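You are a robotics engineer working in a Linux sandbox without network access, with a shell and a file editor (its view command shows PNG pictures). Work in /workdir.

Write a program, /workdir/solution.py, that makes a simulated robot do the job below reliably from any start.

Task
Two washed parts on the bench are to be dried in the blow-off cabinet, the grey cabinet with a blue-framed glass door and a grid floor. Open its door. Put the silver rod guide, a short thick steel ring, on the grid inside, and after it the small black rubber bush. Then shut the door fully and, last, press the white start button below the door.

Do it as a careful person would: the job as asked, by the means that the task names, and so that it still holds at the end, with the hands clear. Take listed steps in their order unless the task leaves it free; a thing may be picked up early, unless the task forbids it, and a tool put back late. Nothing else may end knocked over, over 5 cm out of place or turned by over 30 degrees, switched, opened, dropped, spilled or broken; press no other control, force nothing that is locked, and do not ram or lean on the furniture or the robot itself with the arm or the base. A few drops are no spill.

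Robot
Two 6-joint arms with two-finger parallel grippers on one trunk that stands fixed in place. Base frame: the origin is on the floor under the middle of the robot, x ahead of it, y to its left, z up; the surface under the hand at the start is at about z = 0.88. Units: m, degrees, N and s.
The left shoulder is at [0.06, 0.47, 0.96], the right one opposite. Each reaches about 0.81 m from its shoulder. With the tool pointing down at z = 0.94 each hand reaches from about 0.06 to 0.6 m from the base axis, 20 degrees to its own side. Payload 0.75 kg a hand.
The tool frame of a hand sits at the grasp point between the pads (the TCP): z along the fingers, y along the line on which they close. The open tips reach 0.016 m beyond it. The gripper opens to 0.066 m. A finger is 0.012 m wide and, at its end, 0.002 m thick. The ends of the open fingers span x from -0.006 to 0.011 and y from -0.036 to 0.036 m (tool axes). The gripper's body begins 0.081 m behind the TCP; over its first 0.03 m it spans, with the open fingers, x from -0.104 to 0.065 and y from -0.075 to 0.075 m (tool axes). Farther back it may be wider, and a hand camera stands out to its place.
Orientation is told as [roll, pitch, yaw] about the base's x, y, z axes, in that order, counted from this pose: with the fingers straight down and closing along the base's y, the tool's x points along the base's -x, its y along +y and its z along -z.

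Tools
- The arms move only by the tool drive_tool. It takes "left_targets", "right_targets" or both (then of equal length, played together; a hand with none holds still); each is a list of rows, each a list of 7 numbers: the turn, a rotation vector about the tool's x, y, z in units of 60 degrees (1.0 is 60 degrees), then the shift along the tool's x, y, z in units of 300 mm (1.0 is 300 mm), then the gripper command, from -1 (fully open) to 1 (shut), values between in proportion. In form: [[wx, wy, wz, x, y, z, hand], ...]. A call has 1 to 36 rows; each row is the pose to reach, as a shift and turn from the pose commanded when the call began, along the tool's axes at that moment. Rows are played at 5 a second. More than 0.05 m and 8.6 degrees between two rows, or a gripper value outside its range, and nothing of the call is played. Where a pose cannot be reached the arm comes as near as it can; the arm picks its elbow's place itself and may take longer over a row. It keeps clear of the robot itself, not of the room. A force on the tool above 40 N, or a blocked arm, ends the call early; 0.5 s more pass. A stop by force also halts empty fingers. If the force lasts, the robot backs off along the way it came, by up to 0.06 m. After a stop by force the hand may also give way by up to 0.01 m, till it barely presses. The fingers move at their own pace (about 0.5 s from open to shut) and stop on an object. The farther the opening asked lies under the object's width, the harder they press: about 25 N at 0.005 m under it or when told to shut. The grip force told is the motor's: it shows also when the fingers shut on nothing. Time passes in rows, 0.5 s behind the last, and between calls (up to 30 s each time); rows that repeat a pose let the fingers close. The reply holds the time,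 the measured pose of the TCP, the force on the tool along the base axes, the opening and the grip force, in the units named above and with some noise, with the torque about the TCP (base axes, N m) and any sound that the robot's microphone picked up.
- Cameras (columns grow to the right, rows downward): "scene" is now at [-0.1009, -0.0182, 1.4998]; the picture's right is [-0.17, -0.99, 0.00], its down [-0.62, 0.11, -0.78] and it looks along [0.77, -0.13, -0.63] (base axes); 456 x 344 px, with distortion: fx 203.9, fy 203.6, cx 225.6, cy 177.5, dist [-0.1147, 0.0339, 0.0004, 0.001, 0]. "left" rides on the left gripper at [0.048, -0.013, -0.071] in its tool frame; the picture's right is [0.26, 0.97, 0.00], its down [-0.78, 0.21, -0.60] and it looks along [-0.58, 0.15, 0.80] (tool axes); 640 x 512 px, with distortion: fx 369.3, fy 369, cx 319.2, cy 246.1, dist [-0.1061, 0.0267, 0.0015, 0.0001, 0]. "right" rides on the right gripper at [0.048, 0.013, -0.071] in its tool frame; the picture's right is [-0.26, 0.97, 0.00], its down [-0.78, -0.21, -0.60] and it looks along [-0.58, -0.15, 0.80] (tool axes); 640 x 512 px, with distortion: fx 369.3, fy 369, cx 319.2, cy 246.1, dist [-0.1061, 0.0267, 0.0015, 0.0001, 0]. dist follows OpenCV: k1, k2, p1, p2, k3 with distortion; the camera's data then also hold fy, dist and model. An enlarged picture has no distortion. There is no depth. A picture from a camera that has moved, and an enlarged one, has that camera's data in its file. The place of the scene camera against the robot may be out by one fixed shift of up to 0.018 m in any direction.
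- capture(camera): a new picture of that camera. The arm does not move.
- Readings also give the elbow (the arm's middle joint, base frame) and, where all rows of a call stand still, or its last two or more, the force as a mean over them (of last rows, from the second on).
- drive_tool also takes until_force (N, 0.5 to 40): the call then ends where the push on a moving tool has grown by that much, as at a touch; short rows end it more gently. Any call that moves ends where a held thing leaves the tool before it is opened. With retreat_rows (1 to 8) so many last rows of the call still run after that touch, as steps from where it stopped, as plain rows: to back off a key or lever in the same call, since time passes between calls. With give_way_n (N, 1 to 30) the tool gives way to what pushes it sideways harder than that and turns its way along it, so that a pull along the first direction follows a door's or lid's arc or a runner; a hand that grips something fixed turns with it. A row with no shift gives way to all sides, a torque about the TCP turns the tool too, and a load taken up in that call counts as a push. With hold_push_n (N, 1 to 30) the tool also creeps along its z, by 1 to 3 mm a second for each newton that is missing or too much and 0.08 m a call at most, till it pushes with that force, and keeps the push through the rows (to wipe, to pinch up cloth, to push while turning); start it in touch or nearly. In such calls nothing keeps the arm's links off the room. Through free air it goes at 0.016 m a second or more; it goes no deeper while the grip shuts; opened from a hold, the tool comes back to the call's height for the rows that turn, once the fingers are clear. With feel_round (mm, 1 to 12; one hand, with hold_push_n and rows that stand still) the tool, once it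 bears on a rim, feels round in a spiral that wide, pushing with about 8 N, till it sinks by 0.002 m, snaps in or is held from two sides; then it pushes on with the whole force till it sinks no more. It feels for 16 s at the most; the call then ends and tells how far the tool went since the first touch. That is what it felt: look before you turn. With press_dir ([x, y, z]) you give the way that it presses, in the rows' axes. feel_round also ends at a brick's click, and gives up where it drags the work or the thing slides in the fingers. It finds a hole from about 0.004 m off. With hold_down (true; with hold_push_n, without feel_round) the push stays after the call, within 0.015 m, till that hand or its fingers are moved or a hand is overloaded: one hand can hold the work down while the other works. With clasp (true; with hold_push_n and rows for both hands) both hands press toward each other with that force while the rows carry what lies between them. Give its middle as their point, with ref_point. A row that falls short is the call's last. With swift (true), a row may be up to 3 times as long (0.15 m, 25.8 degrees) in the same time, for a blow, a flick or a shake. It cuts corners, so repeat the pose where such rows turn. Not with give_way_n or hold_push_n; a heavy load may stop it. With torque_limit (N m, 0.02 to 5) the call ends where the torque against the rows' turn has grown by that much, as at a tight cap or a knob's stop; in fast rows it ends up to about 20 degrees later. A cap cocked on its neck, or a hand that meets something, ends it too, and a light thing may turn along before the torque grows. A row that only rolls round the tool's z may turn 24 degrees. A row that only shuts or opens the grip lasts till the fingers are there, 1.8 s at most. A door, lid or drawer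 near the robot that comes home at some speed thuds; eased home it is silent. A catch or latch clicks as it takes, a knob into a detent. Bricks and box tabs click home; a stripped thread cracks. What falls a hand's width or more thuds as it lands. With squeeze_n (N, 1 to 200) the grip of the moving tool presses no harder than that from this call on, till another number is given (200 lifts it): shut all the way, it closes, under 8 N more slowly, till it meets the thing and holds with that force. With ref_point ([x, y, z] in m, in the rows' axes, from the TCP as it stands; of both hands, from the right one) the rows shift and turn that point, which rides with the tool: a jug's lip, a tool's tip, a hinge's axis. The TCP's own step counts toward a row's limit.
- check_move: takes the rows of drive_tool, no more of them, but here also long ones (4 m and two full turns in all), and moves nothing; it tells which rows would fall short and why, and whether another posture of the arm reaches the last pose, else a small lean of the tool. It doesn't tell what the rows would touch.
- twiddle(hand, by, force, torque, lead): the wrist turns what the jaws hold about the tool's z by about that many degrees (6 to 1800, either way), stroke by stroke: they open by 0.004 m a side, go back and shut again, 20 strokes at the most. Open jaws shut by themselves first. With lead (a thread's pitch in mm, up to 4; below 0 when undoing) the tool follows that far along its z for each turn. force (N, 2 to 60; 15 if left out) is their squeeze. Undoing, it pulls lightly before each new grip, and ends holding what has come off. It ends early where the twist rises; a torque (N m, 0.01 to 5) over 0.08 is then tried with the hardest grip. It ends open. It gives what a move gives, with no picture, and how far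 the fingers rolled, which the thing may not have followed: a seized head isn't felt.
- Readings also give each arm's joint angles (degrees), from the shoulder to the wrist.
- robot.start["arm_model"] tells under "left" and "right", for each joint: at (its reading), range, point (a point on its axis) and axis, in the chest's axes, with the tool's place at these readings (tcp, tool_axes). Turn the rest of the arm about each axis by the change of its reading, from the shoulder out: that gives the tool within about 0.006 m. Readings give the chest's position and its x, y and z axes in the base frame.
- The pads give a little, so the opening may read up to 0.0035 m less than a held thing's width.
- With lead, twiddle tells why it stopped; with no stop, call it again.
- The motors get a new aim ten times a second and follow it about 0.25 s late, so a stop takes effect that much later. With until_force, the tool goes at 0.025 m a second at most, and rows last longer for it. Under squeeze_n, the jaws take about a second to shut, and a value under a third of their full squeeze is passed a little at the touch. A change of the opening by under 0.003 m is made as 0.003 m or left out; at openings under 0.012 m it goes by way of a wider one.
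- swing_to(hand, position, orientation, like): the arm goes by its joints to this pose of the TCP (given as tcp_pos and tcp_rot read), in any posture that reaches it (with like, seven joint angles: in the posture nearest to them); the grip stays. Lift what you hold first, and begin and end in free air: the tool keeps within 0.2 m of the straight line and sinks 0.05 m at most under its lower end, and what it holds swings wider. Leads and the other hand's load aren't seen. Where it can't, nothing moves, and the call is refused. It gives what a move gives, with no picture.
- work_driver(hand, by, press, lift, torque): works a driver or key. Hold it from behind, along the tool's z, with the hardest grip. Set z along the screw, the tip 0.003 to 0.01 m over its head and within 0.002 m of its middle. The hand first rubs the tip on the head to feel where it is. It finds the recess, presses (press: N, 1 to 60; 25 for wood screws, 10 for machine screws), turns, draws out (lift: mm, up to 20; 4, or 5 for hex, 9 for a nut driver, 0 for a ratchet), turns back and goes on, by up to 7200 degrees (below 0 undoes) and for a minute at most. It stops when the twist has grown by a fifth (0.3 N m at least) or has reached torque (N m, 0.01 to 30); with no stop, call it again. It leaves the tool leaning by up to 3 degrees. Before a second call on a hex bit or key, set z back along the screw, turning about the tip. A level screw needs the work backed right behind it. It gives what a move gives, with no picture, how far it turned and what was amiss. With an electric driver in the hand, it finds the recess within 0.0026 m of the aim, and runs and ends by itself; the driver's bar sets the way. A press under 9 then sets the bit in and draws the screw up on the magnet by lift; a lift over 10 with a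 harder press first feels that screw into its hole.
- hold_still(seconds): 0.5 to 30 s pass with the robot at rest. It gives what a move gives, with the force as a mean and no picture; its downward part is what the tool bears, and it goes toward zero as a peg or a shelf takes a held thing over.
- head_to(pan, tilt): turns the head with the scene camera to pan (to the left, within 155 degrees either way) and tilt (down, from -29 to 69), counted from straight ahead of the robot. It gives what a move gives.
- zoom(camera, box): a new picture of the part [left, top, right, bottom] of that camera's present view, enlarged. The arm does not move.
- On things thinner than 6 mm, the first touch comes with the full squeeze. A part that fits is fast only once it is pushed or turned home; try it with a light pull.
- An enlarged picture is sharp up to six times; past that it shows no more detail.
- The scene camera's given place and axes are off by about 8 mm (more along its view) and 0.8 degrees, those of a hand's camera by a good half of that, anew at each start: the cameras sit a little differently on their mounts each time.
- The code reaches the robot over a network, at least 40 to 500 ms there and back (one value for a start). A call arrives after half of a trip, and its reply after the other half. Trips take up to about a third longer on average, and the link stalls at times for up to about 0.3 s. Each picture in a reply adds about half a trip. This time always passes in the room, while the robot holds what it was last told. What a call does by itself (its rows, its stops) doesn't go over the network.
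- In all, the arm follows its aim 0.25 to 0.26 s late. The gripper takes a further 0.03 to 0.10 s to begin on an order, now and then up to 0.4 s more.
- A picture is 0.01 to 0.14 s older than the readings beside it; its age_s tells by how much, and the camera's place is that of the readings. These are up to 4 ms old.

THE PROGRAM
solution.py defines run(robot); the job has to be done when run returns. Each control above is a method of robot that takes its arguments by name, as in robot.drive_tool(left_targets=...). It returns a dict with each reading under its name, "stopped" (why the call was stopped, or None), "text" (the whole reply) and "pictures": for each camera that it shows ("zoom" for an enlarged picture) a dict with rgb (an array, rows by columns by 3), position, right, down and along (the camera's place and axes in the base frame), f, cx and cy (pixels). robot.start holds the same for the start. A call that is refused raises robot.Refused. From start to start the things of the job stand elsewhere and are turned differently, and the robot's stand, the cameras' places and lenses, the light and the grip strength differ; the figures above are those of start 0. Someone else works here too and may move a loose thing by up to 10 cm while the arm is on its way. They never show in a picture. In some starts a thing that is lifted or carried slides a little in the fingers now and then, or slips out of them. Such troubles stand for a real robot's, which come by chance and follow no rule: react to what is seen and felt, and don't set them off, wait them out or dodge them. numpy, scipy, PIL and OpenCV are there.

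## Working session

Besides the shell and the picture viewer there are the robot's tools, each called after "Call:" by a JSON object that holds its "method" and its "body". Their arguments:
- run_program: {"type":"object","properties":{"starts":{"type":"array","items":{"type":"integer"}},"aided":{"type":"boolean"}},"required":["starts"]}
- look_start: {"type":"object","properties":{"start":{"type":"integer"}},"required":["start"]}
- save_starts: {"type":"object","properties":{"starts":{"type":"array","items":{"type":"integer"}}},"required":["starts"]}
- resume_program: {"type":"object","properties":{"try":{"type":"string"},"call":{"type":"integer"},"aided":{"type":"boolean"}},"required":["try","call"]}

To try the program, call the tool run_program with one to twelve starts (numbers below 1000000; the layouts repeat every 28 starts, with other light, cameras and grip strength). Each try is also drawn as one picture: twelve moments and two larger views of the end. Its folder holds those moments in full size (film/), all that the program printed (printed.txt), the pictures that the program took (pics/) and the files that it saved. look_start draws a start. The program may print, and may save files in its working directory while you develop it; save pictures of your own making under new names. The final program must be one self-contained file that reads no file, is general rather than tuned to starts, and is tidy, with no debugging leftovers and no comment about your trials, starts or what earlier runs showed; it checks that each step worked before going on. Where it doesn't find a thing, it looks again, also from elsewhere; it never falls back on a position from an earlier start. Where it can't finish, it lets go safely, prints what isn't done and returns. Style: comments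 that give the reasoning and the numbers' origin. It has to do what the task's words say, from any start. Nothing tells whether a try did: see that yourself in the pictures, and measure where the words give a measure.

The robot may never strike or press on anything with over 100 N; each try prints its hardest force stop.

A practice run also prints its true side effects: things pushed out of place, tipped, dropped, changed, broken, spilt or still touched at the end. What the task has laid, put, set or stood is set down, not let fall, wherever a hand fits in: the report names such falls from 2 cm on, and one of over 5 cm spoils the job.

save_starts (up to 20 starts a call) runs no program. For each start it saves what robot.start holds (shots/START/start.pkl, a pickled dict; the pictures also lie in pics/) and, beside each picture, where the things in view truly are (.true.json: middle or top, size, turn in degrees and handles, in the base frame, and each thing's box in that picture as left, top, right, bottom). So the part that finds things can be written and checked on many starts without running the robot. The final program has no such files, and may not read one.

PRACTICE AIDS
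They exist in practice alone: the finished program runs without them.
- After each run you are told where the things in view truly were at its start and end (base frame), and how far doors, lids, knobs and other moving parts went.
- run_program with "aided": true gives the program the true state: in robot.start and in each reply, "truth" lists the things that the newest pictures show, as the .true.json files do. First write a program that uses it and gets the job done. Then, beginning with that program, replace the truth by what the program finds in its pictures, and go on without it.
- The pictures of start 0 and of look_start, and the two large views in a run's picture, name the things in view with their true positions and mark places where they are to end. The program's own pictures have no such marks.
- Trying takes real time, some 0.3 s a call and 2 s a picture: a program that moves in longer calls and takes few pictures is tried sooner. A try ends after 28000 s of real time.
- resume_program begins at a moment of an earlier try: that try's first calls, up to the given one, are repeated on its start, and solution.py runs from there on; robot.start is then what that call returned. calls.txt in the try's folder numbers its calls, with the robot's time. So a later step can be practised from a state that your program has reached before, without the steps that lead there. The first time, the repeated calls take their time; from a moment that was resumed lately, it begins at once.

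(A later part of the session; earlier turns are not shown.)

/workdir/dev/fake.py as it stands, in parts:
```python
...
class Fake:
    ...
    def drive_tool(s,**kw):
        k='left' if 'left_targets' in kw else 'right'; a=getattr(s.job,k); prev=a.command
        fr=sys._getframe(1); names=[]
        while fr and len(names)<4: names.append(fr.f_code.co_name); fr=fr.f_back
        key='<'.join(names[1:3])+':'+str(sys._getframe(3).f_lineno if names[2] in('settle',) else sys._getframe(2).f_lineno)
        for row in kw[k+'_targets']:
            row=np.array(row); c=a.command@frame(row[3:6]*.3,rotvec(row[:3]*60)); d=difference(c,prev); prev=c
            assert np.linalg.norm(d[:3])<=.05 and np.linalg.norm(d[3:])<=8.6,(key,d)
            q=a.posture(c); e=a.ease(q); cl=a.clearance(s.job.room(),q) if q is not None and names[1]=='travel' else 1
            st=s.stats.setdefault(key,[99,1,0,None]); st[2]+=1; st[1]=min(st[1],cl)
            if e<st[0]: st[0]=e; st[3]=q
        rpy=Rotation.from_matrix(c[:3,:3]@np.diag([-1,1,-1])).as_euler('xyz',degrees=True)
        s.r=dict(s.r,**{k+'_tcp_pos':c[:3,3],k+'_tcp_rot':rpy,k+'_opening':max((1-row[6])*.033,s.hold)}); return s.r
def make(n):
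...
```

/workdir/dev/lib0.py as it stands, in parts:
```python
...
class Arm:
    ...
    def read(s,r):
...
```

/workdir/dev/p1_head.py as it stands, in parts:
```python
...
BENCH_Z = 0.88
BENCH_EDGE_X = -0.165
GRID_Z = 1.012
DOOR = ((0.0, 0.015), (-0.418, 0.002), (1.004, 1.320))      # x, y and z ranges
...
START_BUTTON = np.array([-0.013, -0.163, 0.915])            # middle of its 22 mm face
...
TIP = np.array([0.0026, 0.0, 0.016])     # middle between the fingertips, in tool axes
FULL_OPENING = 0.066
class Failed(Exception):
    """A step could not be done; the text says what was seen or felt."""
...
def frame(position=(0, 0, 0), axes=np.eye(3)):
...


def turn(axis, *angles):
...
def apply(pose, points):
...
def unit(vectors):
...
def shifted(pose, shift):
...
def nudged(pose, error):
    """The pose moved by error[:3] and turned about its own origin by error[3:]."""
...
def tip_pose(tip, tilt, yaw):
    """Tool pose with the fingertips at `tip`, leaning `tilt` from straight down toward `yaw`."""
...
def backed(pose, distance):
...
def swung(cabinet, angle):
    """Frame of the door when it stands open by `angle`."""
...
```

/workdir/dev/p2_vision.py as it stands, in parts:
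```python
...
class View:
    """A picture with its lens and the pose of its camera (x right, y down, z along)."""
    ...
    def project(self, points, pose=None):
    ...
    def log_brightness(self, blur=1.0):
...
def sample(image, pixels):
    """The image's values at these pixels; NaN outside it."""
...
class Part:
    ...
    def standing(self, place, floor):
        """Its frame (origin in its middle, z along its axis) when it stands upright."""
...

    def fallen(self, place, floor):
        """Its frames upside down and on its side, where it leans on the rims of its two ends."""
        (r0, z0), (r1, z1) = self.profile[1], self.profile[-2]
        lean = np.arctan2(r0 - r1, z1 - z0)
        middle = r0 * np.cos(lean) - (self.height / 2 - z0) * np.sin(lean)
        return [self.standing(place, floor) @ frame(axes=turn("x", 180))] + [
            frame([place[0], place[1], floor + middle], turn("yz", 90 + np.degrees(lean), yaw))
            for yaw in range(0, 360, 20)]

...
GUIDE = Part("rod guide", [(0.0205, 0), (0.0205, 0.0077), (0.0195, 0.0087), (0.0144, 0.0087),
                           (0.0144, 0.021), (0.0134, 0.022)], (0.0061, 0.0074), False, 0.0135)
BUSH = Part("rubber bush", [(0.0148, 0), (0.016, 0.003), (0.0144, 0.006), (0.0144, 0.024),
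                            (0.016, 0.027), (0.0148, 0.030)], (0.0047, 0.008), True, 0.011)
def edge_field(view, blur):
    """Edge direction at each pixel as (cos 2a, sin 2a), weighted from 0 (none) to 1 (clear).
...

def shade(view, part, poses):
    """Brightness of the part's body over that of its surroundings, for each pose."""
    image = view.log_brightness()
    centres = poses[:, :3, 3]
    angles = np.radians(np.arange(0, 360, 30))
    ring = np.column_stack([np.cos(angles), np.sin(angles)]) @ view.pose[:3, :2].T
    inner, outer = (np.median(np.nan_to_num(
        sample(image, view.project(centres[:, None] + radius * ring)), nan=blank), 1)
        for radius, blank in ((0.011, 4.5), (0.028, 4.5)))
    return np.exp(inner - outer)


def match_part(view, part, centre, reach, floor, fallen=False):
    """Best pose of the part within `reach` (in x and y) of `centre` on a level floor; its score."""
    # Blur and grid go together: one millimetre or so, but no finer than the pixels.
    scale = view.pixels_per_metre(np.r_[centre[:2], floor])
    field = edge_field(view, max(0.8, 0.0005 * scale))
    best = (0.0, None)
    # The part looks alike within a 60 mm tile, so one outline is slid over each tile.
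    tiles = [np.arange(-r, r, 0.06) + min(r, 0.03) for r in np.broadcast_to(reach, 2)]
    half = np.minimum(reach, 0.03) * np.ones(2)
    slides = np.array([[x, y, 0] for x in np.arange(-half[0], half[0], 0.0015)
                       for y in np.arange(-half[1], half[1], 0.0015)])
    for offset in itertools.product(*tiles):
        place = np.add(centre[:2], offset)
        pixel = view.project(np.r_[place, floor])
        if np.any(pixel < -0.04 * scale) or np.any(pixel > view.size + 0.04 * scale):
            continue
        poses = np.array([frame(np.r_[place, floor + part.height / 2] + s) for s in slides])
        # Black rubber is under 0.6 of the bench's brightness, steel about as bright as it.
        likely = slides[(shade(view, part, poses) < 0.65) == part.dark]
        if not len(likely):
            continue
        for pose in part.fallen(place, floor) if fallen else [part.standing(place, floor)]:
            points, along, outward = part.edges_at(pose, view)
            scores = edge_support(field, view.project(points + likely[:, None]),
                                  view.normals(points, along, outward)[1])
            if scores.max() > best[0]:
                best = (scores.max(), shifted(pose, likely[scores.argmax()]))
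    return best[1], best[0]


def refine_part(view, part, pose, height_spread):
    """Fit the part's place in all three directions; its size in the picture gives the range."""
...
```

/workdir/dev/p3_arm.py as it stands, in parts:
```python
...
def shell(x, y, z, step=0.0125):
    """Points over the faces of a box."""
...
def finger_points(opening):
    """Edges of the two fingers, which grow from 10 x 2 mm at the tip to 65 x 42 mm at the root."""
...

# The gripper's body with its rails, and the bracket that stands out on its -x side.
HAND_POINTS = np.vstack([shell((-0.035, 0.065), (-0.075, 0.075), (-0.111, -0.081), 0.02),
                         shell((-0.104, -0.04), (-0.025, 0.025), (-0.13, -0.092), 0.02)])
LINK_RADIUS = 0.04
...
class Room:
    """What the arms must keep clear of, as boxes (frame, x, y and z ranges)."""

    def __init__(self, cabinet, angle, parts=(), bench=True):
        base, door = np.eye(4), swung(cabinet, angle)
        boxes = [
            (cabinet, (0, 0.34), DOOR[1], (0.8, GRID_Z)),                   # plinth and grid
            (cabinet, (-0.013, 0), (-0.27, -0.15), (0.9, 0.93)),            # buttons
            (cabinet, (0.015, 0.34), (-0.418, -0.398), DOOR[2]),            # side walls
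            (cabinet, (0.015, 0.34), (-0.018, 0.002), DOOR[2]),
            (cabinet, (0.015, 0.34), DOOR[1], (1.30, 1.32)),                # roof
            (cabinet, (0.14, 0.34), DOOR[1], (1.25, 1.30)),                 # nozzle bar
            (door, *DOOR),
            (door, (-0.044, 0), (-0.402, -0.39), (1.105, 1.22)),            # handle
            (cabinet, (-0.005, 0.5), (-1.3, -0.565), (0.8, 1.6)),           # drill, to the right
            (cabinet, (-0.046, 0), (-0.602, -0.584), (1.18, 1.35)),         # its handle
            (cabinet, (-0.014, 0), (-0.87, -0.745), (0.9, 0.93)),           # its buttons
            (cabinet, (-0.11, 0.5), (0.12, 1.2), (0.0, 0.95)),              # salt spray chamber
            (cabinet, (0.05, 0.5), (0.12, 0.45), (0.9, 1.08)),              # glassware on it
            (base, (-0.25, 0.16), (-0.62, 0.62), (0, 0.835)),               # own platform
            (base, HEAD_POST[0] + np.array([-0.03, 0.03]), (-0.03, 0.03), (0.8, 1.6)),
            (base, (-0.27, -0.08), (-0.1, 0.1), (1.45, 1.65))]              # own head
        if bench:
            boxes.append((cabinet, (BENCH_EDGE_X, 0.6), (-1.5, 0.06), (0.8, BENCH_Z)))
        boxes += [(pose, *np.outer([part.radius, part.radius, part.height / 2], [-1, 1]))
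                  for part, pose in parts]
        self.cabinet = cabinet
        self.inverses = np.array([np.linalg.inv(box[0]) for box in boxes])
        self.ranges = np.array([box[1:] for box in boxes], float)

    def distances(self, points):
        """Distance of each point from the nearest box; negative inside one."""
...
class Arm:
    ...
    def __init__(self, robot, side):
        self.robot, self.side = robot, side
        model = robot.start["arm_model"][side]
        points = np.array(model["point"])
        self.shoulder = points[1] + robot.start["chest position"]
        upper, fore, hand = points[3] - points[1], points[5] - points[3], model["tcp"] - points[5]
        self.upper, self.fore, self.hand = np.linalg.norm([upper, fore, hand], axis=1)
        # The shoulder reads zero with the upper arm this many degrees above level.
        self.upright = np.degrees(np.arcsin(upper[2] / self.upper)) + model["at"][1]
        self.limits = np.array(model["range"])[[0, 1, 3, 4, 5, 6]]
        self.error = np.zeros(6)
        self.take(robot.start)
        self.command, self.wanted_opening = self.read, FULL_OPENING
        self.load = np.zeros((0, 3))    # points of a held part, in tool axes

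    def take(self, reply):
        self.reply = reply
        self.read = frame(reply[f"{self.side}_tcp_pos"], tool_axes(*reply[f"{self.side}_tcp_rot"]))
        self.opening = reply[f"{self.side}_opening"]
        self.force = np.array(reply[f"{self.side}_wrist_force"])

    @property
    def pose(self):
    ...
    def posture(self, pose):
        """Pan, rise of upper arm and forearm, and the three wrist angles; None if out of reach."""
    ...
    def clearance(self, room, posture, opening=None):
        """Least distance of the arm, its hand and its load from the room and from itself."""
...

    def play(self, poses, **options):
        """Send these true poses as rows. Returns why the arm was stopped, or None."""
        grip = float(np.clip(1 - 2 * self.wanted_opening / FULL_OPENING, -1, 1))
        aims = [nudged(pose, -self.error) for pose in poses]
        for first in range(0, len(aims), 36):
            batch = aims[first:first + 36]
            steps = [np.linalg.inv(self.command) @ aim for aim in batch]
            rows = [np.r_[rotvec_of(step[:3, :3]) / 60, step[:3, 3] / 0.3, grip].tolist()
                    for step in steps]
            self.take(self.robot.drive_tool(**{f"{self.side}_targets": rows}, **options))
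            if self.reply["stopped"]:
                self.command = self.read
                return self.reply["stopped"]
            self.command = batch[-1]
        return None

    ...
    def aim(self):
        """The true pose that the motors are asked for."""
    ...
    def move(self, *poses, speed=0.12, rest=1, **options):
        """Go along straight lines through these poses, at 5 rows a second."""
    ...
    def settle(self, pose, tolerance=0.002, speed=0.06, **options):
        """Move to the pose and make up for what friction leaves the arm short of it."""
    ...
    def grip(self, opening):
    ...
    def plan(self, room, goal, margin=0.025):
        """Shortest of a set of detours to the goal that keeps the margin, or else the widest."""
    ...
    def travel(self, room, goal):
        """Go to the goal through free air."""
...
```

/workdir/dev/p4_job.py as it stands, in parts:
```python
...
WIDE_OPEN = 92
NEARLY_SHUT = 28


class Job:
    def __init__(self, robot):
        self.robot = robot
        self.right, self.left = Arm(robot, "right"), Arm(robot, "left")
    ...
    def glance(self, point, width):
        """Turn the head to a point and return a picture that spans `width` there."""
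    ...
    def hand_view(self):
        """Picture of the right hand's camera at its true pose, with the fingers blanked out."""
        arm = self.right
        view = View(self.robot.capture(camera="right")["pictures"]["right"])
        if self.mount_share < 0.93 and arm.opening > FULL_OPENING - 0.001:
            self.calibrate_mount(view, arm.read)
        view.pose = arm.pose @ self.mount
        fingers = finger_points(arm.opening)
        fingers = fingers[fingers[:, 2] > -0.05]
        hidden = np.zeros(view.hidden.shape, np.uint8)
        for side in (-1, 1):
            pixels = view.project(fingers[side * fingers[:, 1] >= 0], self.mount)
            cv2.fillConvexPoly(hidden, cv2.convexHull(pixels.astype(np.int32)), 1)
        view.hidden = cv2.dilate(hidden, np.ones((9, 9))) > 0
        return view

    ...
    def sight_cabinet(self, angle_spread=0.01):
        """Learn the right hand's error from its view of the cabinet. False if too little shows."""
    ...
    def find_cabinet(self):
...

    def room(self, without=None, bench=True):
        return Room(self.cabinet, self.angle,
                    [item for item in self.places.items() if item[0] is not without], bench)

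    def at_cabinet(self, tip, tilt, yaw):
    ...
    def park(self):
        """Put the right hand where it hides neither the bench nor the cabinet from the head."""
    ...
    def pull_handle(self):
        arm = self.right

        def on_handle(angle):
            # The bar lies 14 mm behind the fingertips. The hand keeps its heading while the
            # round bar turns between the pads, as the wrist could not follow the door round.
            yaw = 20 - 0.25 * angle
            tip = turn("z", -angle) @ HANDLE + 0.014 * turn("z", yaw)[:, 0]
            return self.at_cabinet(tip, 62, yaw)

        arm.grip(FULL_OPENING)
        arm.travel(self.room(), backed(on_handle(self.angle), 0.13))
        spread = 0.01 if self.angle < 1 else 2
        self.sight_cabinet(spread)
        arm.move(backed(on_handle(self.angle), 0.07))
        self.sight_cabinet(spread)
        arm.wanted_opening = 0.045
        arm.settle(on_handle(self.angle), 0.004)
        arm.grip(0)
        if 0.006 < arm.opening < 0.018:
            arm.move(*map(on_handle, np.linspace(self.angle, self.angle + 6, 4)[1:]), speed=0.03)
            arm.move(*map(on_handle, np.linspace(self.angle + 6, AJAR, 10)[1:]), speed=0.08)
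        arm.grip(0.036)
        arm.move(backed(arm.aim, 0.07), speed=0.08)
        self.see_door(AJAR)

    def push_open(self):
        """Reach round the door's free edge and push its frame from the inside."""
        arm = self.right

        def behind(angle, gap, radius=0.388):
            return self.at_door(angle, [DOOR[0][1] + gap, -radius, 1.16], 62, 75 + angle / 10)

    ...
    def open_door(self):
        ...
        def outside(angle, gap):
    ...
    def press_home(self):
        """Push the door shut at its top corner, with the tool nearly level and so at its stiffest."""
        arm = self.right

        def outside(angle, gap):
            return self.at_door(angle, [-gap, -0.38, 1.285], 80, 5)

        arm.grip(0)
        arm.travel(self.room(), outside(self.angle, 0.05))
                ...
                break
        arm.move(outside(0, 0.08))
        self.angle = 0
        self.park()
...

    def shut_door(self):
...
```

View /tmp/m.png

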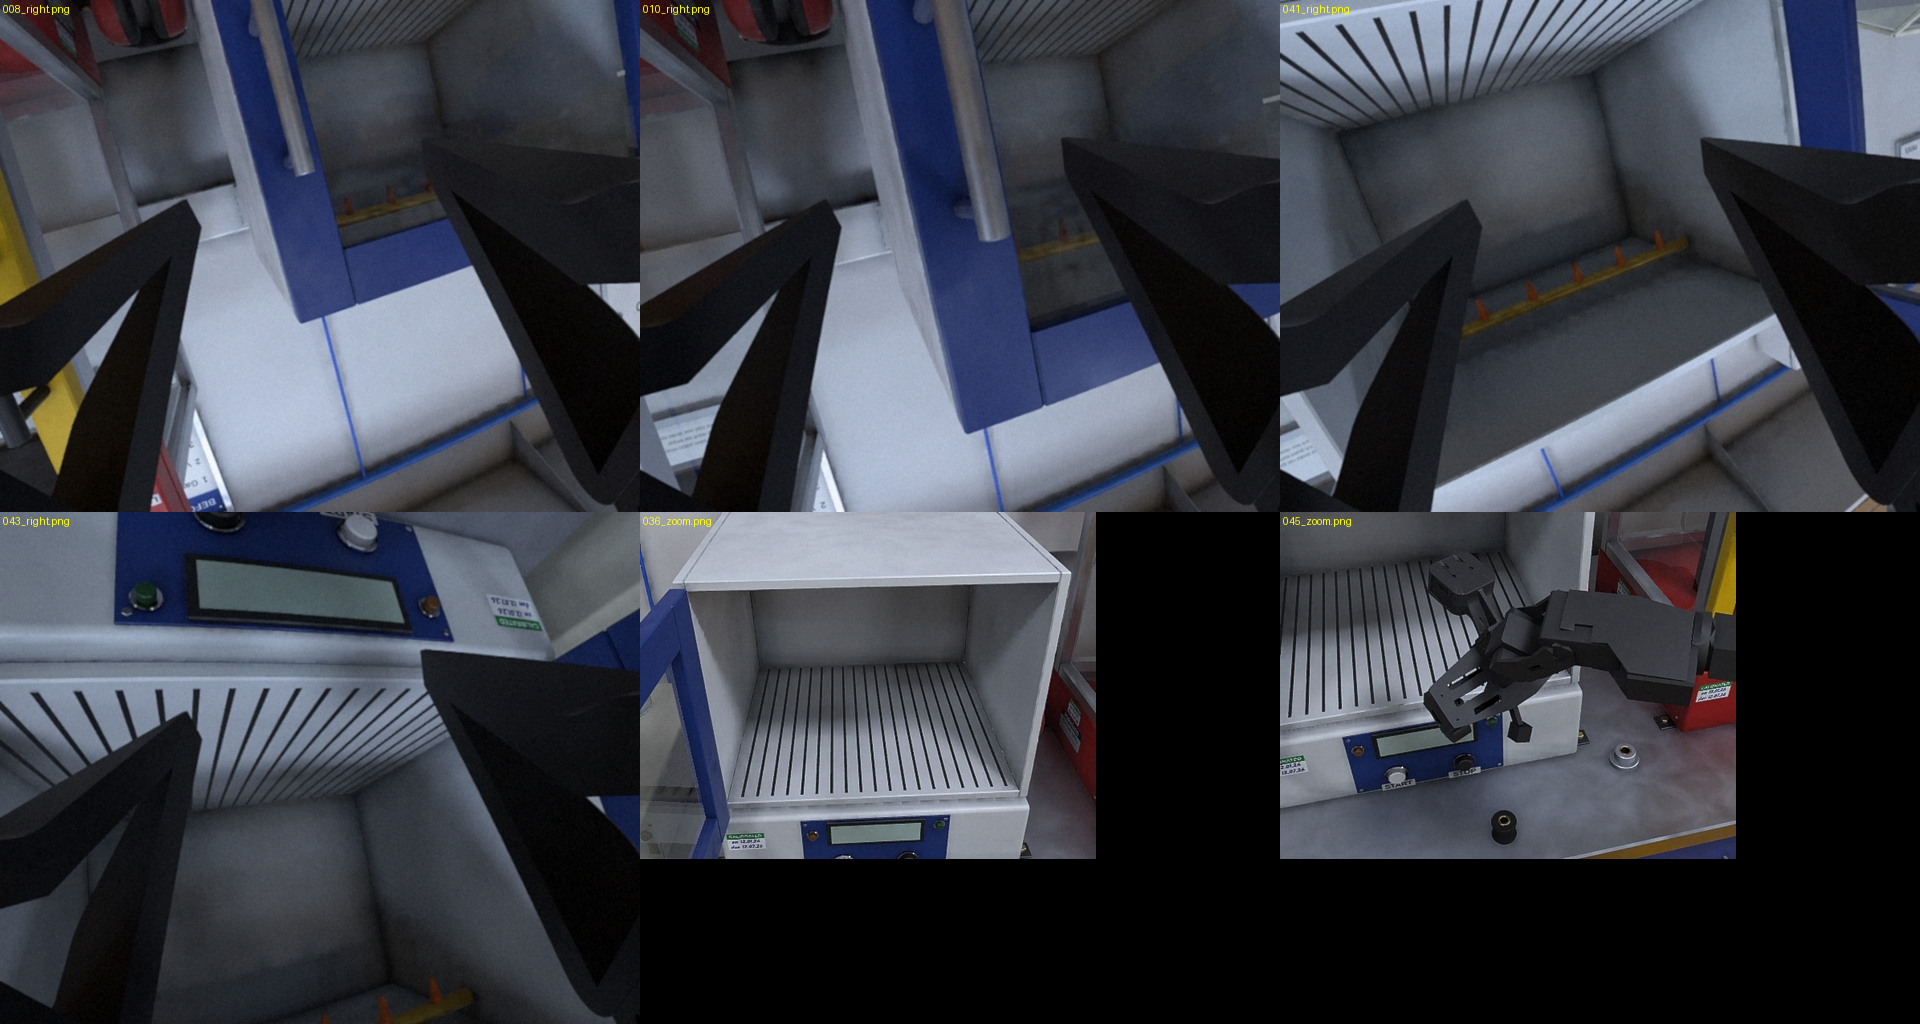

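```bash
cd /workdir/dev; cat > ld.py <<'E'
import pickle,json,sys,time
exec(''.join(open('/workdir/dev/'+f).read() for f in ('p1_head.py','p2_vision.py','p3_arm.py','p4_job.py')))
np.set_printoptions(precision=4,suppress=True,linewidth=200)
def log(run): return pickle.load(open(f'/workdir/runs/{run}/log.pkl','rb'))
def sview(e):
    v=View(e['pic']); s=e['state']
    if e['cam']=='scene': v.pose=frame(v.pose[:3,3]+s['head_lift'],v.pose[:3,:3]@s['head_fix'])
    elif s['mount'] is not None: v.pose=nudged(s['read'],s['error'])@s['mount']
    return v
def draw(v,pts,k=2,col=(255,0,0),im=None,r=1):
    if im is None: im=cv2.resize(np.clip(v.rgb,0,255).astype(np.uint8),None,fx=k,fy=k,interpolation=cv2.INTER_CUBIC)
    for p in v.project(pts): cv2.circle(im,(int((p[0]+.5)*k),int((p[1]+.5)*k)),r,col,-1)
    return im
def save(n,im): cv2.imwrite(n,im[...,::-1])
E
cat > t8.py <<'E'
exec(open('ld.py').read())
L=log('005_start17')
for i,e in enumerate(L): print(i,e['n'],e['who'],e['cam'])
e=[e for e in L if e['n']==35][0]; v=sview(e); v.rgb=255*(v.rgb/255)**0.6
P=nudged(e['state']['read'],e['state']['error'])
im=draw(v,apply(P,HAND_POINTS),3); draw(v,apply(P,finger_points(.066)),3,(0,255,0),im,2); draw(v,apply(P,[[0.048,0.013,-0.071]]),3,(0,255,255),im,4)
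save('/tmp/m.png',im)
E
python3 t8.py
```

```text
0 2 enlarge<glance<find_cabinet scene
1 6 hand_view<sight_cabinet<pull_handle<open_doo right
2 8 hand_view<sight_cabinet<pull_handle<open_doo right
3 17 enlarge<glance<see_door<pull_handle<open_doo scene
4 26 enlarge<glance<see_door<push_open<open_door scene
5 28 enlarge<glance scene
6 31 hand_view<_run_code right
7 33 hand_view<_run_code right
8 35 enlarge<glance scene
9 46 enlarge<glance<see_door<swing_back<shut_door scene
10 57 enlarge<glance<see_door<press_home<shut_door scene
```

View /tmp/m.png

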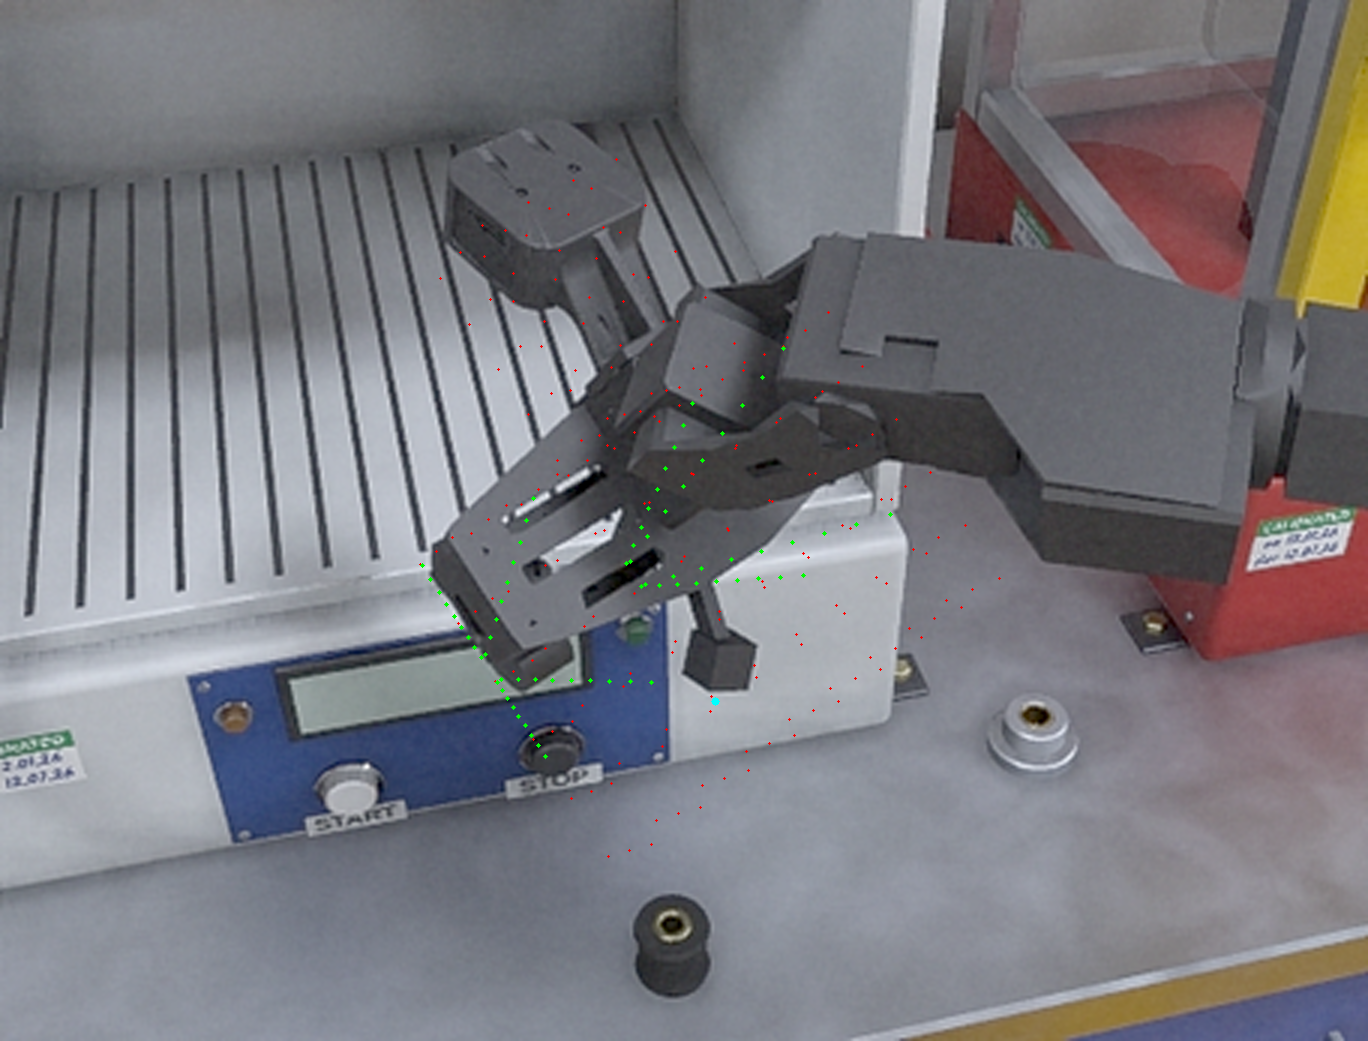

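```bash
cd /workdir/dev; python3 - <<'E'
s=open('p3_arm.py').read()
s=s.replace('''# The gripper's body with its rails, and the bracket that stands out on its -x side.
HAND_POINTS = np.vstack([shell((-0.035, 0.065), (-0.075, 0.075), (-0.111, -0.081), 0.02),
                         shell((-0.104, -0.04), (-0.025, 0.025), (-0.13, -0.092), 0.02)])''',
'''# The gripper's body with its rails, the camera on its +x side and the bracket on its -x side.
HAND_POINTS = np.vstack([shell((-0.035, 0.045), (-0.075, 0.075), (-0.111, -0.081), 0.02),
                         shell((0.04, 0.065), (-0.025, 0.025), (-0.095, -0.068), 0.02),
                         shell((-0.104, -0.04), (-0.025, 0.025), (-0.135, -0.088), 0.02)])''')
s=s.replace('''    """What the arms must keep clear of, as boxes (frame, x, y and z ranges)."""

    def __init__(self, cabinet, angle, parts=(), bench=True):
        base, door = np.eye(4), swung(cabinet, angle)
        boxes = [
            (cabinet, (0, 0.34), DOOR[1], (0.8, GRID_Z)),                   # plinth and grid
''','''    """What the arms must keep clear of, as boxes (frame, x, y and z ranges).

    The floor that the hand is working on is left out by sinking it 30 mm.
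    """

    def __init__(self, cabinet, angle, parts=(), floor=None):
        base, door = np.eye(4), swung(cabinet, angle)
        bench, grid = (z - 0.03 * (z == floor) for z in (BENCH_Z, GRID_Z))
        boxes = [
            (cabinet, (BENCH_EDGE_X, 0.6), (-1.5, 0.06), (0.8, bench)),
            (cabinet, (0, 0.34), DOOR[1], (0.8, grid)),                     # plinth and grid
''')
s=s.replace('''        if bench:
            boxes.append((cabinet, (BENCH_EDGE_X, 0.6), (-1.5, 0.06), (0.8, BENCH_Z)))
''','')
s=s.replace('''        self.error = np.zeros(6)
        self.take(robot.start)''','''        self.error, self.clicks = np.zeros(6), 0
        self.take(robot.start)''')
s=s.replace('''        self.force = np.array(reply[f"{self.side}_wrist_force"])
''','''        self.clicks += "click" in str(reply.get("heard"))
''')
s=s.replace('''    def play(self, poses, **options):''','''    def comfort(self, room, poses, opening):
        """The worst of these poses: 1 stands for 25 mm of clearance and 18 degrees of ease."""
        postures = [self.posture(pose) for pose in poses]
        ease = min(map(self.ease, postures)) / 18
        if ease <= 0:
            return ease - 1
        return min(ease, *(self.clearance(room, q, opening) / 0.025 for q in postures))

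    def play(self, poses, **options):''')
open('p3_arm.py','w').write(s)

s=open('p2_vision.py').read()
s=s.replace('''def match_part(view, part, centre, reach, floor, fallen=False):
    """Best pose of the part within `reach` (in x and y) of `centre` on a level floor; its score."""''',
'''def match_part(view, part, centre, reach, floor, fallen=False, room=None):
    """Best pose of the part within `reach` (in x and y) of `centre` on a level floor; its score.

    With a room, only places count where the part has something under it and is inside nothing.
    """''')
old=s[s.index("        poses = np.array([frame(np.r_[place, floor + part.height / 2]"):s.index("        if not len(likely):")]
s=s.replace(old,'''        middles = np.r_[place, floor + part.height / 2] + slides
        # Black rubber is under 0.65 of the bench's brightness, steel about as bright as it.
        likely = (shade(view, brightness, middles) < 0.65) == part.dark
        if room:
            likely &= np.abs(room.distances(middles) - 0.014) < 0.006
        likely = slides[likely]
''')
old=s[s.index("def shade("):s.index("def match_part")]
s=s.replace(old,'''def shade(view, brightness, middles):
    """Brightness of a part's body over that of its surroundings, for each of these places."""
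    angles = np.radians(np.arange(0, 360, 30))
    ring = np.column_stack([np.cos(angles), np.sin(angles)]) @ view.pose[:3, :2].T
    inner, outer = (np.median(np.nan_to_num(
        sample(brightness, view.project(middles[:, None] + radius * ring)), nan=4.5), 1)
        for radius in (0.011, 0.028))
    return np.exp(inner - outer)


''')
s=s.replace('''    field = edge_field(view, max(0.8, 0.0005 * scale))
''','''    field, brightness = edge_field(view, max(0.8, 0.0005 * scale)), view.log_brightness()
''')
s=s.replace('''    def fallen(self, place, floor):''','''    def points(self):
        """Points round its rims, in its own frame."""
        angles = np.radians(np.arange(0, 360, 45))
        return np.array([[radius * np.cos(a), radius * np.sin(a), z - self.height / 2]
                         for radius, z in self.profile[[0, 1, -2, -1]] for a in angles])

    def fallen(self, place, floor):''')
open('p2_vision.py','w').write(s)

s=open('p4_job.py').read()
s=s.replace('''    def room(self, without=None, bench=True):
        return Room(self.cabinet, self.angle,
                    [item for item in self.places.items() if item[0] is not without], bench)
''','''    def room(self, without=None, floor=None):
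        return Room(self.cabinet, self.angle,
                    [item for item in self.places.items() if item[0] is not without], floor)

    def local(self, pose):
        """Where the pose's origin lies in the cabinet's frame."""
        return apply(np.linalg.inv(self.cabinet), pose[:3, 3])
''')
old=s[s.index("        arm.grip(0)\n        arm.travel(self.room(), outside(self.angle, 0.05))\n        arm.move(*(outside(angle, 0) for angle in np.linspace(self.angle, min("):s.index("        arm.move(outside(0, 0.08))")]
s=s.replace(old,'''        arm.grip(0)
        arm.travel(self.room(), outside(self.angle, 0.05))
        clicks = arm.clicks
        arm.move(*(outside(angle, 0) for angle in np.linspace(self.angle, min(self.angle, 6), 6)),
                 speed=0.04, rest=0)
        arm.move(outside(0, 0.02), speed=0.02, rest=0)
        # The arm gives 1 mm for about 3 N here and trails by 4 mm in free air. So 7 mm is a light
        # touch on a latched door, and 13 mm is the 25 N that a stiff catch may need.
        for gap in np.arange(0.012, -0.04, -0.004):
            stopped = arm.move(outside(0, gap), speed=0.02)
            trail = self.local(arm.aim)[0] - self.local(arm.pose)[0]
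            if stopped or trail > (0.007 if arm.clicks > clicks else 0.013):
                break
''')
s+='''    # -- the parts

    def look_for(self, part, spot, floor, fallen):
        """The part's pose if the scene camera sees it within 0.12 m of the spot, else None."""
        # A 0.3 m wide picture is the six-fold enlargement at which the camera is sharpest.
        view = self.glance(np.r_[spot[:2], floor + 0.015], 0.3)
        pose, score = match_part(view, part, spot, 0.15, floor, fallen, Room(self.cabinet, self.angle))
        return pose if score > SEEN else None

    def find_part(self, part):
        """Look where the part was last seen, then all over the bench and the grid."""
        spots = [(apply(self.cabinet, [-0.07, y, 0]), BENCH_Z) for y in (-0.3, -0.52, -0.08, -0.74)]
        spots += [(apply(self.cabinet, [0.12, y, 0]), GRID_Z) for y in (-0.29, -0.12)]
        last = self.places.pop(part, None)
        if last is not None:
            spots.insert(0, (last[:3, 3], floor_under(last)))
        for fallen in (False, True):
            for spot, floor in spots:
                pose = self.look_for(part, spot, floor, fallen)
                if pose is not None:
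                    self.places[part] = pose
                    return pose
        raise Failed(f"the {part.name} is not in sight")

    def on_grid(self, part):
        x, y, z = self.local(self.places[part])
        return z > GRID_Z and x > 0.045 and -0.378 < y < -0.038

    def grasp_pose(self, part, pose, tilt, yaw):
        # The fingertips go 4 mm past the part's axis, so that it crosses the middle of the pads.
        height = part.tip_height if pose[2, 2] > 0.9 else 0.009
        tip = np.r_[pose[:2, 3], floor_under(pose) + height] + 0.004 * turn("z", yaw)[:, 0]
        return tip_pose(tip, tilt, yaw)

    def bearing(self, point):
        offset = point[:2] - self.right.shoulder[:2]
        return np.degrees(np.arctan2(offset[1], offset[0]))

    def best_grasp(self, part, tilt):
        """Comfort and yaw of the best way to take the part with the tool at this tilt."""
        pose = self.places[part]
        room, radial = self.room(part, floor_under(pose)), self.bearing(pose[:3, 3])
        yaws = radial + np.arange(-60, 61, 7.5)
        if abs(pose[2, 2]) < 0.9:
            # Lying on its side, it is taken square across or square by its ends.
            axis = np.degrees(np.arctan2(pose[1, 2], pose[0, 2]))
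            yaws = yaws[np.abs((yaws - axis + 45) % 90 - 45) < 12]
        options = []
        for yaw in yaws:
            grasp = self.grasp_pose(part, pose, tilt, yaw)
            comfort = self.right.comfort(room, [grasp, backed(grasp, LOOK_FROM[0])], PICK_OPENING)
            options.append((min(comfort, 1.2) - 0.004 * abs(yaw - radial), yaw))
        return max(options)

    def slot_pose(self, part, slot, tilt, yaw):
        return self.grasp_pose(part, part.standing(slot, GRID_Z), tilt, yaw)

    def way_in(self, down):
        """Poses before the cabinet and over the slot, from which the hand comes down to `down`."""
        over = shifted(down, [0, 0, CARRY_HEIGHT])
        heading = unit(down[:3, 2] * [1, 1, 0])
        depth = self.local(over @ frame(TIP))[0] + 0.06
        return shifted(over, -heading * depth / (heading @ self.cabinet[:3, 0])), over

    def best_slot(self, part, tilt):
        """Comfort, place and yaw of the best way to set the part on the grid at this tilt."""
        room = self.room(part, GRID_Z)
        # The guide goes to the left of the bush, so that the arm need not reach over it.
        wish = [0.11, -0.19 if part is GUIDE else -0.27]
        options = []
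        for x, y in itertools.product((0.08, 0.095, 0.11), wish[1] + np.arange(-0.045, 0.02, 0.015)):
            slot = apply(self.cabinet, [x, y, 0])
            for yaw in self.bearing(slot) + np.array([-20, -10, 0, 10]):
                down = self.slot_pose(part, slot, tilt, yaw)
                comfort = self.right.comfort(room, [down, *self.way_in(down)], PICK_OPENING)
                options.append((min(comfort, 1.2) - 4 * np.hypot(x - wish[0], y - wish[1])
                                - 0.004 * abs(yaw - self.bearing(slot)), tuple(slot), yaw))
        return max(options)

    def sight_part(self, part, reach):
        """Find the part in the hand's picture and put any miss down to the hand. Returns the miss."""
        view, known = self.hand_view(), self.places[part]
        fallen, floor = known[2, 2] < 0.9, floor_under(known)
        # The hand's height is uncertain too, and that changes the part's size in the picture.
        pose, score = max((match_part(view, part, known[:3, 3], reach, floor + share * reach, fallen)
                           for share in (-0.3, 0, 0.3)), key=lambda match: match[1])
        if score < SEEN:
            raise Failed(f"the {part.name} is not where it was")
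        miss = known[:3, 3] - refine_part(view, part, pose, 0.01)[:3, 3]
        self.right.error[:3] += miss
        return miss

    def holding(self):
        return self.right.wanted_opening == 0 and 0.015 < self.right.opening < 0.045

    def pick(self, part):
        arm, pose = self.right, self.places[part]
        # The part stays upright only if it is set down at the tilt at which it was taken.
        options = {tilt: self.best_grasp(part, tilt) for tilt in (30, 35, 40, 45, 50)}
        self.tilt = max(options, key=lambda tilt: min(options[tilt][0], self.best_slot(part, tilt)[0])
                        - 0.004 * abs(tilt - 35))
        grasp = self.grasp_pose(part, pose, self.tilt, options[self.tilt][1])
        arm.wanted_opening = FULL_OPENING
        arm.travel(self.room(), backed(grasp, LOOK_FROM[0]))
        self.sight_part(part, 0.04)
        arm.wanted_opening = PICK_OPENING
        for distance in LOOK_FROM[1:]:
            if arm.settle(backed(grasp, distance)):
                raise Failed(f"the hand met something on its way down to the {part.name}")
            miss = self.sight_part(part, 0.015)
        if np.linalg.norm(miss) > 0.002:
            arm.settle(grasp)
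        arm.grip(0)
        if not self.holding():
            raise Failed(f"the fingers shut to {1000 * arm.opening:.0f} mm, not on the {part.name}")
        arm.load = apply(np.linalg.inv(arm.pose) @ pose, part.points())
        arm.move(shifted(backed(grasp, 0.02), [0, 0, 0.035]), speed=0.06)

    def lower(self, down):
        """Lower the hand till what it holds bears on the floor, then take the weight off again."""
        arm = self.right
        arm.move(shifted(down, [0, 0, 0.008]), speed=0.04)
        heights = [arm.pose[2, 3]]
        for depth in np.arange(-0.004, 0.035, 0.004):
            stopped = arm.move(shifted(down, [0, 0, -depth]), speed=0.02)
            heights.append(arm.pose[2, 3])
            # Going down, the arm follows step for step until the part stands on something.
            if stopped or len(heights) > 2 and heights[-3] - heights[-1] < 0.003:
                break
        else:
            raise Failed("no floor was felt under the part")
        arm.move(shifted(arm.aim, [0, 0, arm.pose[2, 3] - arm.aim[2, 3] - 0.003]), speed=0.03)

    def let_go(self):
        arm = self.right
        arm.grip(PICK_OPENING)
        arm.load = np.zeros((0, 3))
        arm.move(shifted(arm.aim, [0, 0, CARRY_HEIGHT + 0.015]), speed=0.06)

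    def place(self, part):
        arm = self.right
        _, slot, yaw = self.best_slot(part, self.tilt)
        down = self.slot_pose(part, slot, self.tilt, yaw)
        before, over = self.way_in(down)
        arm.travel(self.room(part), shifted(before, [0, 0, 0.01]))
        self.sight_cabinet(2)
        arm.settle(before, 0.005)
        if not self.holding() or arm.move(shifted(over, arm.aim[:3, 3] - before[:3, 3]), speed=0.08):
            raise Failed(f"the {part.name} did not get into the cabinet")
        self.places[part] = part.standing(slot, GRID_Z)
        self.lower(down)
        self.let_go()
        arm.move(shifted(before, [0, 0, 0.035]), speed=0.08)

    def put_in(self, part):
        for _ in range(6):
            try:
                if not self.holding():
                    self.right.load = np.zeros((0, 3))
                    self.park()
                    self.find_part(part)
                    if self.on_grid(part):
                        return
                    self.pick(part)
                self.place(part)
            except Failed as trouble:
                print(f"Trying again: {trouble}")
                self.back_off()
        raise Failed(f"the {part.name} could not be set on the grid")

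    def back_off(self):
        arm = self.right
        if not self.holding():
            arm.grip(PICK_OPENING)
        if arm.clearance(self.room(), arm.posture(arm.aim)) < 0.02:
            arm.move(shifted(backed(arm.aim, 0.03), [0, 0, 0.02]), speed=0.06)

    # -- the button

    def press_start(self):
        arm = self.right

        def facing(gap):
            # Leaning 56 degrees, the hand clears both the bench and the door. Its foremost point
            # is then the fingertips' upper corner, 3 mm ahead of their middle and 4 mm above it.
            return self.at_cabinet(START_BUTTON - [gap + 0.003, 0, 0.003], 56, 8)

        arm.grip(0)
        arm.travel(self.room(), shifted(facing(0.07), [0, 0, 0.04]))
        self.sight_cabinet()
        for gap in (0.035, 0.012):
            arm.settle(facing(gap))
            self.sight_cabinet()
        arm.settle(facing(0.006))
        start, clicks = arm.aim, arm.clicks
        for depth in np.arange(0.004, 0.035, 0.003):
            stopped = arm.move(shifted(start, depth * self.cabinet[:3, 0]), speed=0.02)
            if stopped or arm.clicks > clicks or self.local(arm.aim)[0] - self.local(arm.pose)[0] > 0.016:
                break
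        self.hand_view()
        arm.move(shifted(facing(0.05), [0, 0, 0.04]))
        self.park()


def floor_under(pose):
    return GRID_Z if pose[2, 3] > GRID_Z else BENCH_Z


'''
s=s.replace('''NEARLY_SHUT = 28
''','''NEARLY_SHUT = 28
SEEN = 0.3
LOOK_FROM = (0.075, 0.035, 0.0)
PICK_OPENING = 0.054
CARRY_HEIGHT = 0.035
''')
s=s.replace('''        view.hidden = cv2.dilate''','''        if len(arm.load):
            pixels = view.project(arm.load, self.mount)
            cv2.fillConvexPoly(hidden, cv2.convexHull(pixels.astype(np.int32)), 1)
        view.hidden = cv2.dilate''')
open('p4_job.py','w').write(s)
E
cat > e3.py <<'E'
def run(robot):
    job=Job(robot); job.find_cabinet()
    for part in (GUIDE,BUSH): job.find_part(part)
    job.right.move(shifted(job.right.aim,[-0.06,0,0]))
    job.open_door()
    job.put_in(GUIDE); job.put_in(BUSH)
    job.shut_door()
    job.glance(apply(job.cabinet,[0,-0.208,0.95]),0.3)
    job.press_start()
    job.glance(apply(job.cabinet,[0,-0.208,0.95]),0.3)
E
cat > fake2.py <<'E'
exec(open('fake.py').read().split("if __name__")[0])
for n in (map(int,sys.argv[1:]) if sys.argv[1:] else range(28)):
    f,j,T=make(n); t=time.time(); j.angle=92
    j.sight_part=lambda *a:np.zeros(3); j.hand_view=lambda:None
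    for p,nm in ((GUIDE,'wet rod guide'),(BUSH,'test bush')): j.places[p]=p.standing(T[nm]['centre'],BENCH_Z)
    j.right.move(shifted(j.right.aim,[-0.06,0,0])); j.park(); f.stats={}
    def low(down): j.right.move(down)
    j.lower=low
    out=f'start {n} {j.cabinet[:2,3]}'
    try:
      for p in (GUIDE,BUSH):
        rel=j.local(j.places[p])[:2]; f.hold=.026
        G={t:j.best_grasp(p,t) for t in (30,35,40,45,50)}
        j.pick(p); s=j.best_slot(p,j.tilt)
        path=j.right.plan(j.room(p),shifted(j.way_in(j.slot_pose(p,s[1],j.tilt,s[2]))[0],[0,0,.01]))
        out+=f' | {rel} t{j.tilt} g{G[j.tilt][0]:.2f} y{G[j.tilt][1]:.0f} s{s[0]:.2f} {j.local(frame(s[1]))[:2]} y{s[2]:.0f} mindx {min(j.local(q@frame(TIP))[0] for q in path):.3f}'
        j.place(p); f.hold=0; j.park()
      j.angle=0; j.press_start()
    except Failed as e: out+=f' FAILED {e}'
    print(out,round(time.time()-t,1))
    for k,(e,c,r,q) in f.stats.items():
        if e<8 or c<.012: print('  ',k,'ease',round(e),'clear',round(c,3),'rows',r,q if q is None else q.round())
E
sed -i 's/cl=a.clearance(s.job.room(),q)/cl=a.clearance(s.job.room(getattr(s,"held",None) or sys._getframe(3).f_locals.get("part") if names[2]=="place" else None),q)/' fake.py
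(python3 fake2.py 0 1 2 3 4 5 6 7 8 9 10 11 12 13 > /tmp/a.txt 2>&1 & python3 fake2.py 14 15 16 17 18 19 20 21 22 23 24 25 26 27 > /tmp/b.txt 2>&1; wait); cat /tmp/a.txt /tmp/b.txt
```

```text
start 0 [0.475 0.058] | [-0.098 -0.569] t35 g1.05 y30 s1.06 [ 0.095 -0.19 ] y14 mindx -0.149 | [-0.12  -0.318] t35 g1.11 y58 s1.04 [ 0.095 -0.285] y5 mindx -0.122 4.0
start 1 [0.475 0.158] | [-0.038 -0.573] t45 g0.91 y-14 s1.20 [ 0.11 -0.19] y40 mindx -0.098 | [ 0.009 -0.463] t40 g0.45 y21 s1.00 [ 0.08 -0.27] y16 mindx -0.060 7.8
start 2 [0.475 0.158] | [-0.051 -0.627] t45 g0.89 y-22 s1.20 [ 0.11 -0.19] y40 mindx -0.098 | [-0.092 -0.276] t35 g1.14 y62 s0.99 [ 0.08 -0.27] y16 mindx -0.096 7.7
start 3 [0.425 0.208] | [-0.063 -0.607] t40 g0.97 y-32 s1.14 [ 0.095 -0.19 ] y47 mindx -0.068 | [-0.107 -0.471] t35 g1.08 y69 s0.67 [ 0.095 -0.27 ] y22 mindx -0.107 FAILED no clear way for the right hand to [ 0.262 -0.47   1.096] 8.0
   move<let_go:655 ease -90 clear 1 rows 12 None
   travel<press_start:729 ease 7 clear 0.007 rows 46 [  0. 107.  49.   0. 119.   0.]
start 4 [0.475 0.058] | [-0.063 -0.461] t40 g1.08 y-12 s1.14 [ 0.095 -0.19 ] y34 mindx -0.066 | [-0.04  -0.286] t40 g0.90 y10 s1.05 [ 0.11  -0.285] y5 mindx -0.060 3.7
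start 5 [0.475 0.158] | [-0.023 -0.451] t40 g0.92 y39 s1.14 [ 0.095 -0.19 ] y41 mindx -0.094 | [-0.056 -0.355] t40 g1.11 y15 s0.96 [ 0.11 -0.27] y14 mindx -0.060 7.3
   move<let_go:655 ease -90 clear 1 rows 12 None
start 6 [0.425 0.108] | [-0.102 -0.485] t35 g0.96 y79 s1.04 [ 0.08 -0.19] y31 mindx -0.103 | [-0.132 -0.417] t35 g0.96 y95 s0.89 [ 0.095 -0.27 ] y14 mindx -0.130 5.7
start 7 [0.475 0.108] | [-0.025 -0.413] t40 g0.41 y30 s1.14 [ 0.095 -0.19 ] y37 mindx -0.060 | [-0.138 -0.417] t35 g1.05 y-7 s0.89 [ 0.095 -0.27 ] y11 mindx -0.131 5.2
start 8 [0.475 0.108] | [-0.04  -0.533] t45 g1.08 y-23 s1.20 [ 0.11 -0.19] y36 mindx -0.060 | [-0.081 -0.376] t45 g1.10 y54 s1.00 [ 0.08 -0.27] y12 mindx -0.102 5.5
start 9 [0.475 0.158] | [-0.097 -0.426] t40 g1.11 y55 s1.14 [ 0.095 -0.19 ] y41 mindx -0.097 | [-0.057 -0.212] t40 g1.05 y12 s0.96 [ 0.11 -0.27] y14 mindx -0.061 7.9
   move<let_go:655 ease -90 clear 1 rows 12 None
start 10 [0.475 0.158] | [-0.023 -0.549] t45 g0.53 y-11 s1.20 [ 0.11 -0.19] y40 mindx -0.060 | [-0.123 -0.464] t35 g1.08 y-1 s0.99 [ 0.08 -0.27] y16 mindx -0.117 7.6
start 11 [0.475 0.058] | [-0.139 -0.521] t35 g0.96 y61 s1.06 [ 0.095 -0.19 ] y14 mindx -0.143 | [-0.124 -0.432] t35 g1.02 y63 s1.04 [ 0.095 -0.285] y5 mindx -0.126 4.2
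start 12 [0.425 0.108] | [-0.104 -0.498] t35 g0.96 y77 s1.04 [ 0.08 -0.19] y31 mindx -0.106 | [-0.125 -0.286] t35 g1.11 y73 s0.89 [ 0.095 -0.27 ] y14 mindx -0.127 6.2
start 13 [0.475 0.158] | [-0.02  -0.461] t35 g0.81 y30 s1.03 [ 0.08  -0.205] y31 mindx -0.076 | [-0.142 -0.406] t35 g1.11 y62 s0.52 [ 0.11  -0.285] y13 mindx -0.141 7.9
   move<let_go:655 ease -90 clear 1 rows 12 None
start 14 [0.475 0.158] | [-0.077 -0.35 ] t40 g1.11 y17 s1.14 [ 0.095 -0.19 ] y41 mindx -0.079 | [-0.112 -0.233] t40 g1.11 y75 s0.96 [ 0.11 -0.27] y14 mindx -0.117 7.4
   move<let_go:655 ease -90 clear 1 rows 12 None
start 15 [0.425 0.108] | [-0.058 -0.408] t50 g0.90 y66 s1.20 [ 0.11 -0.19] y39 mindx -0.071 | [-0.141 -0.382] t35 g0.99 y94 s0.97 [ 0.08 -0.27] y15 mindx -0.139 5.9
start 16 [0.425 0.208] | [-0.027 -0.628] t45 g0.48 y1 s1.19 [ 0.11 -0.19] y46 mindx -0.087 | [-0.064 -0.406] t35 g1.11 y20 s0.76 [ 0.08  -0.255] y34 mindx -0.064 FAILED no clear way for the right hand to [ 0.262 -0.47   1.096] 8.0
   travel<place:729 ease 8 clear 0.027 rows 21 [ 20. 115. -28. -37.  23.  49.]
   travel<press_start:729 ease 7 clear 0.007 rows 46 [  0. 107.  49.   0. 119.   0.]
start 17 [0.425 0.158] | [-0.027 -0.477] t40 g1.11 y2 s1.14 [ 0.095 -0.19 ] y44 mindx -0.060 | [-0.106 -0.284] t40 g1.11 y76 s0.88 [ 0.11 -0.27] y17 mindx -0.115 6.7
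start 18 [0.425 0.108] | [-0.038 -0.459] t35 g1.10 y35 s1.04 [ 0.08 -0.19] y31 mindx -0.094 | [-0.12 -0.28] t35 g1.11 y73 s0.89 [ 0.095 -0.27 ] y14 mindx -0.122 5.9
start 19 [0.475 0.058] | [-0.084 -0.467] t30 g0.85 y-27 s0.65 [ 0.08 -0.19] y14 mindx -0.078 | [-0.138 -0.42 ] t35 g0.99 y74 s1.04 [ 0.095 -0.285] y5 mindx -0.139 3.7
start 20 [0.475 0.058] | [-0.12  -0.385] t35 g1.06 y56 s1.06 [ 0.08  -0.205] y33 mindx -0.116 | [-0.068 -0.277] t35 g1.14 y21 s0.71 [ 0.08  -0.285] y6 mindx -0.068 3.7
start 21 [0.475 0.058] | [-0.022 -0.51 ] t45 g1.11 y-20 s1.20 [ 0.11 -0.19] y33 mindx -0.078 | [-0.039 -0.352] t40 g1.10 y3 s1.05 [ 0.11  -0.285] y5 mindx -0.060 3.8
start 22 [0.475 0.158] | [-0.059 -0.519] t40 g1.11 y-5 s1.14 [ 0.095 -0.19 ] y41 mindx -0.062 | [-0.122 -0.407] t40 g1.11 y60 s0.96 [ 0.11 -0.27] y14 mindx -0.125 7.0
   move<let_go:655 ease -90 clear 1 rows 12 None
start 23 [0.475 0.158] | [-0.013 -0.484] t40 g0.91 y5 s1.14 [ 0.095 -0.19 ] y41 mindx -0.094 | [-0.085 -0.4  ] t40 g1.11 y57 s0.96 [ 0.11 -0.27] y14 mindx -0.094 7.8
   move<let_go:655 ease -90 clear 1 rows 12 None
start 24 [0.425 0.158] | [-0.081 -0.571] t35 g0.99 y-41 s1.01 [ 0.08  -0.205] y34 mindx -0.093 | [-0.059 -0.386] t35 g1.11 y16 s0.48 [ 0.11 -0.27] y27 mindx -0.060 7.4
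start 25 [0.425 0.158] | [-0.132 -0.533] t35 g0.79 y82 s1.01 [ 0.08  -0.205] y34 mindx -0.133 | [-0.135 -0.344] t35 g1.11 y73 s0.47 [ 0.11 -0.27] y27 mindx -0.133 6.8
start 26 [0.475 0.058] | [-0.117 -0.562] t35 g0.99 y46 s1.06 [ 0.08  -0.205] y33 mindx -0.122 | [-0.129 -0.319] t35 g1.11 y59 s0.71 [ 0.08  -0.285] y6 mindx -0.130 4.2
start 27 [0.475 0.158] | [-0.032 -0.516] t45 g1.10 y-6 s1.20 [ 0.11 -0.19] y40 mindx -0.098 | [-0.029 -0.423] t50 g0.96 y13 s1.00 [ 0.08 -0.27] y16 mindx -0.060 8.2
```

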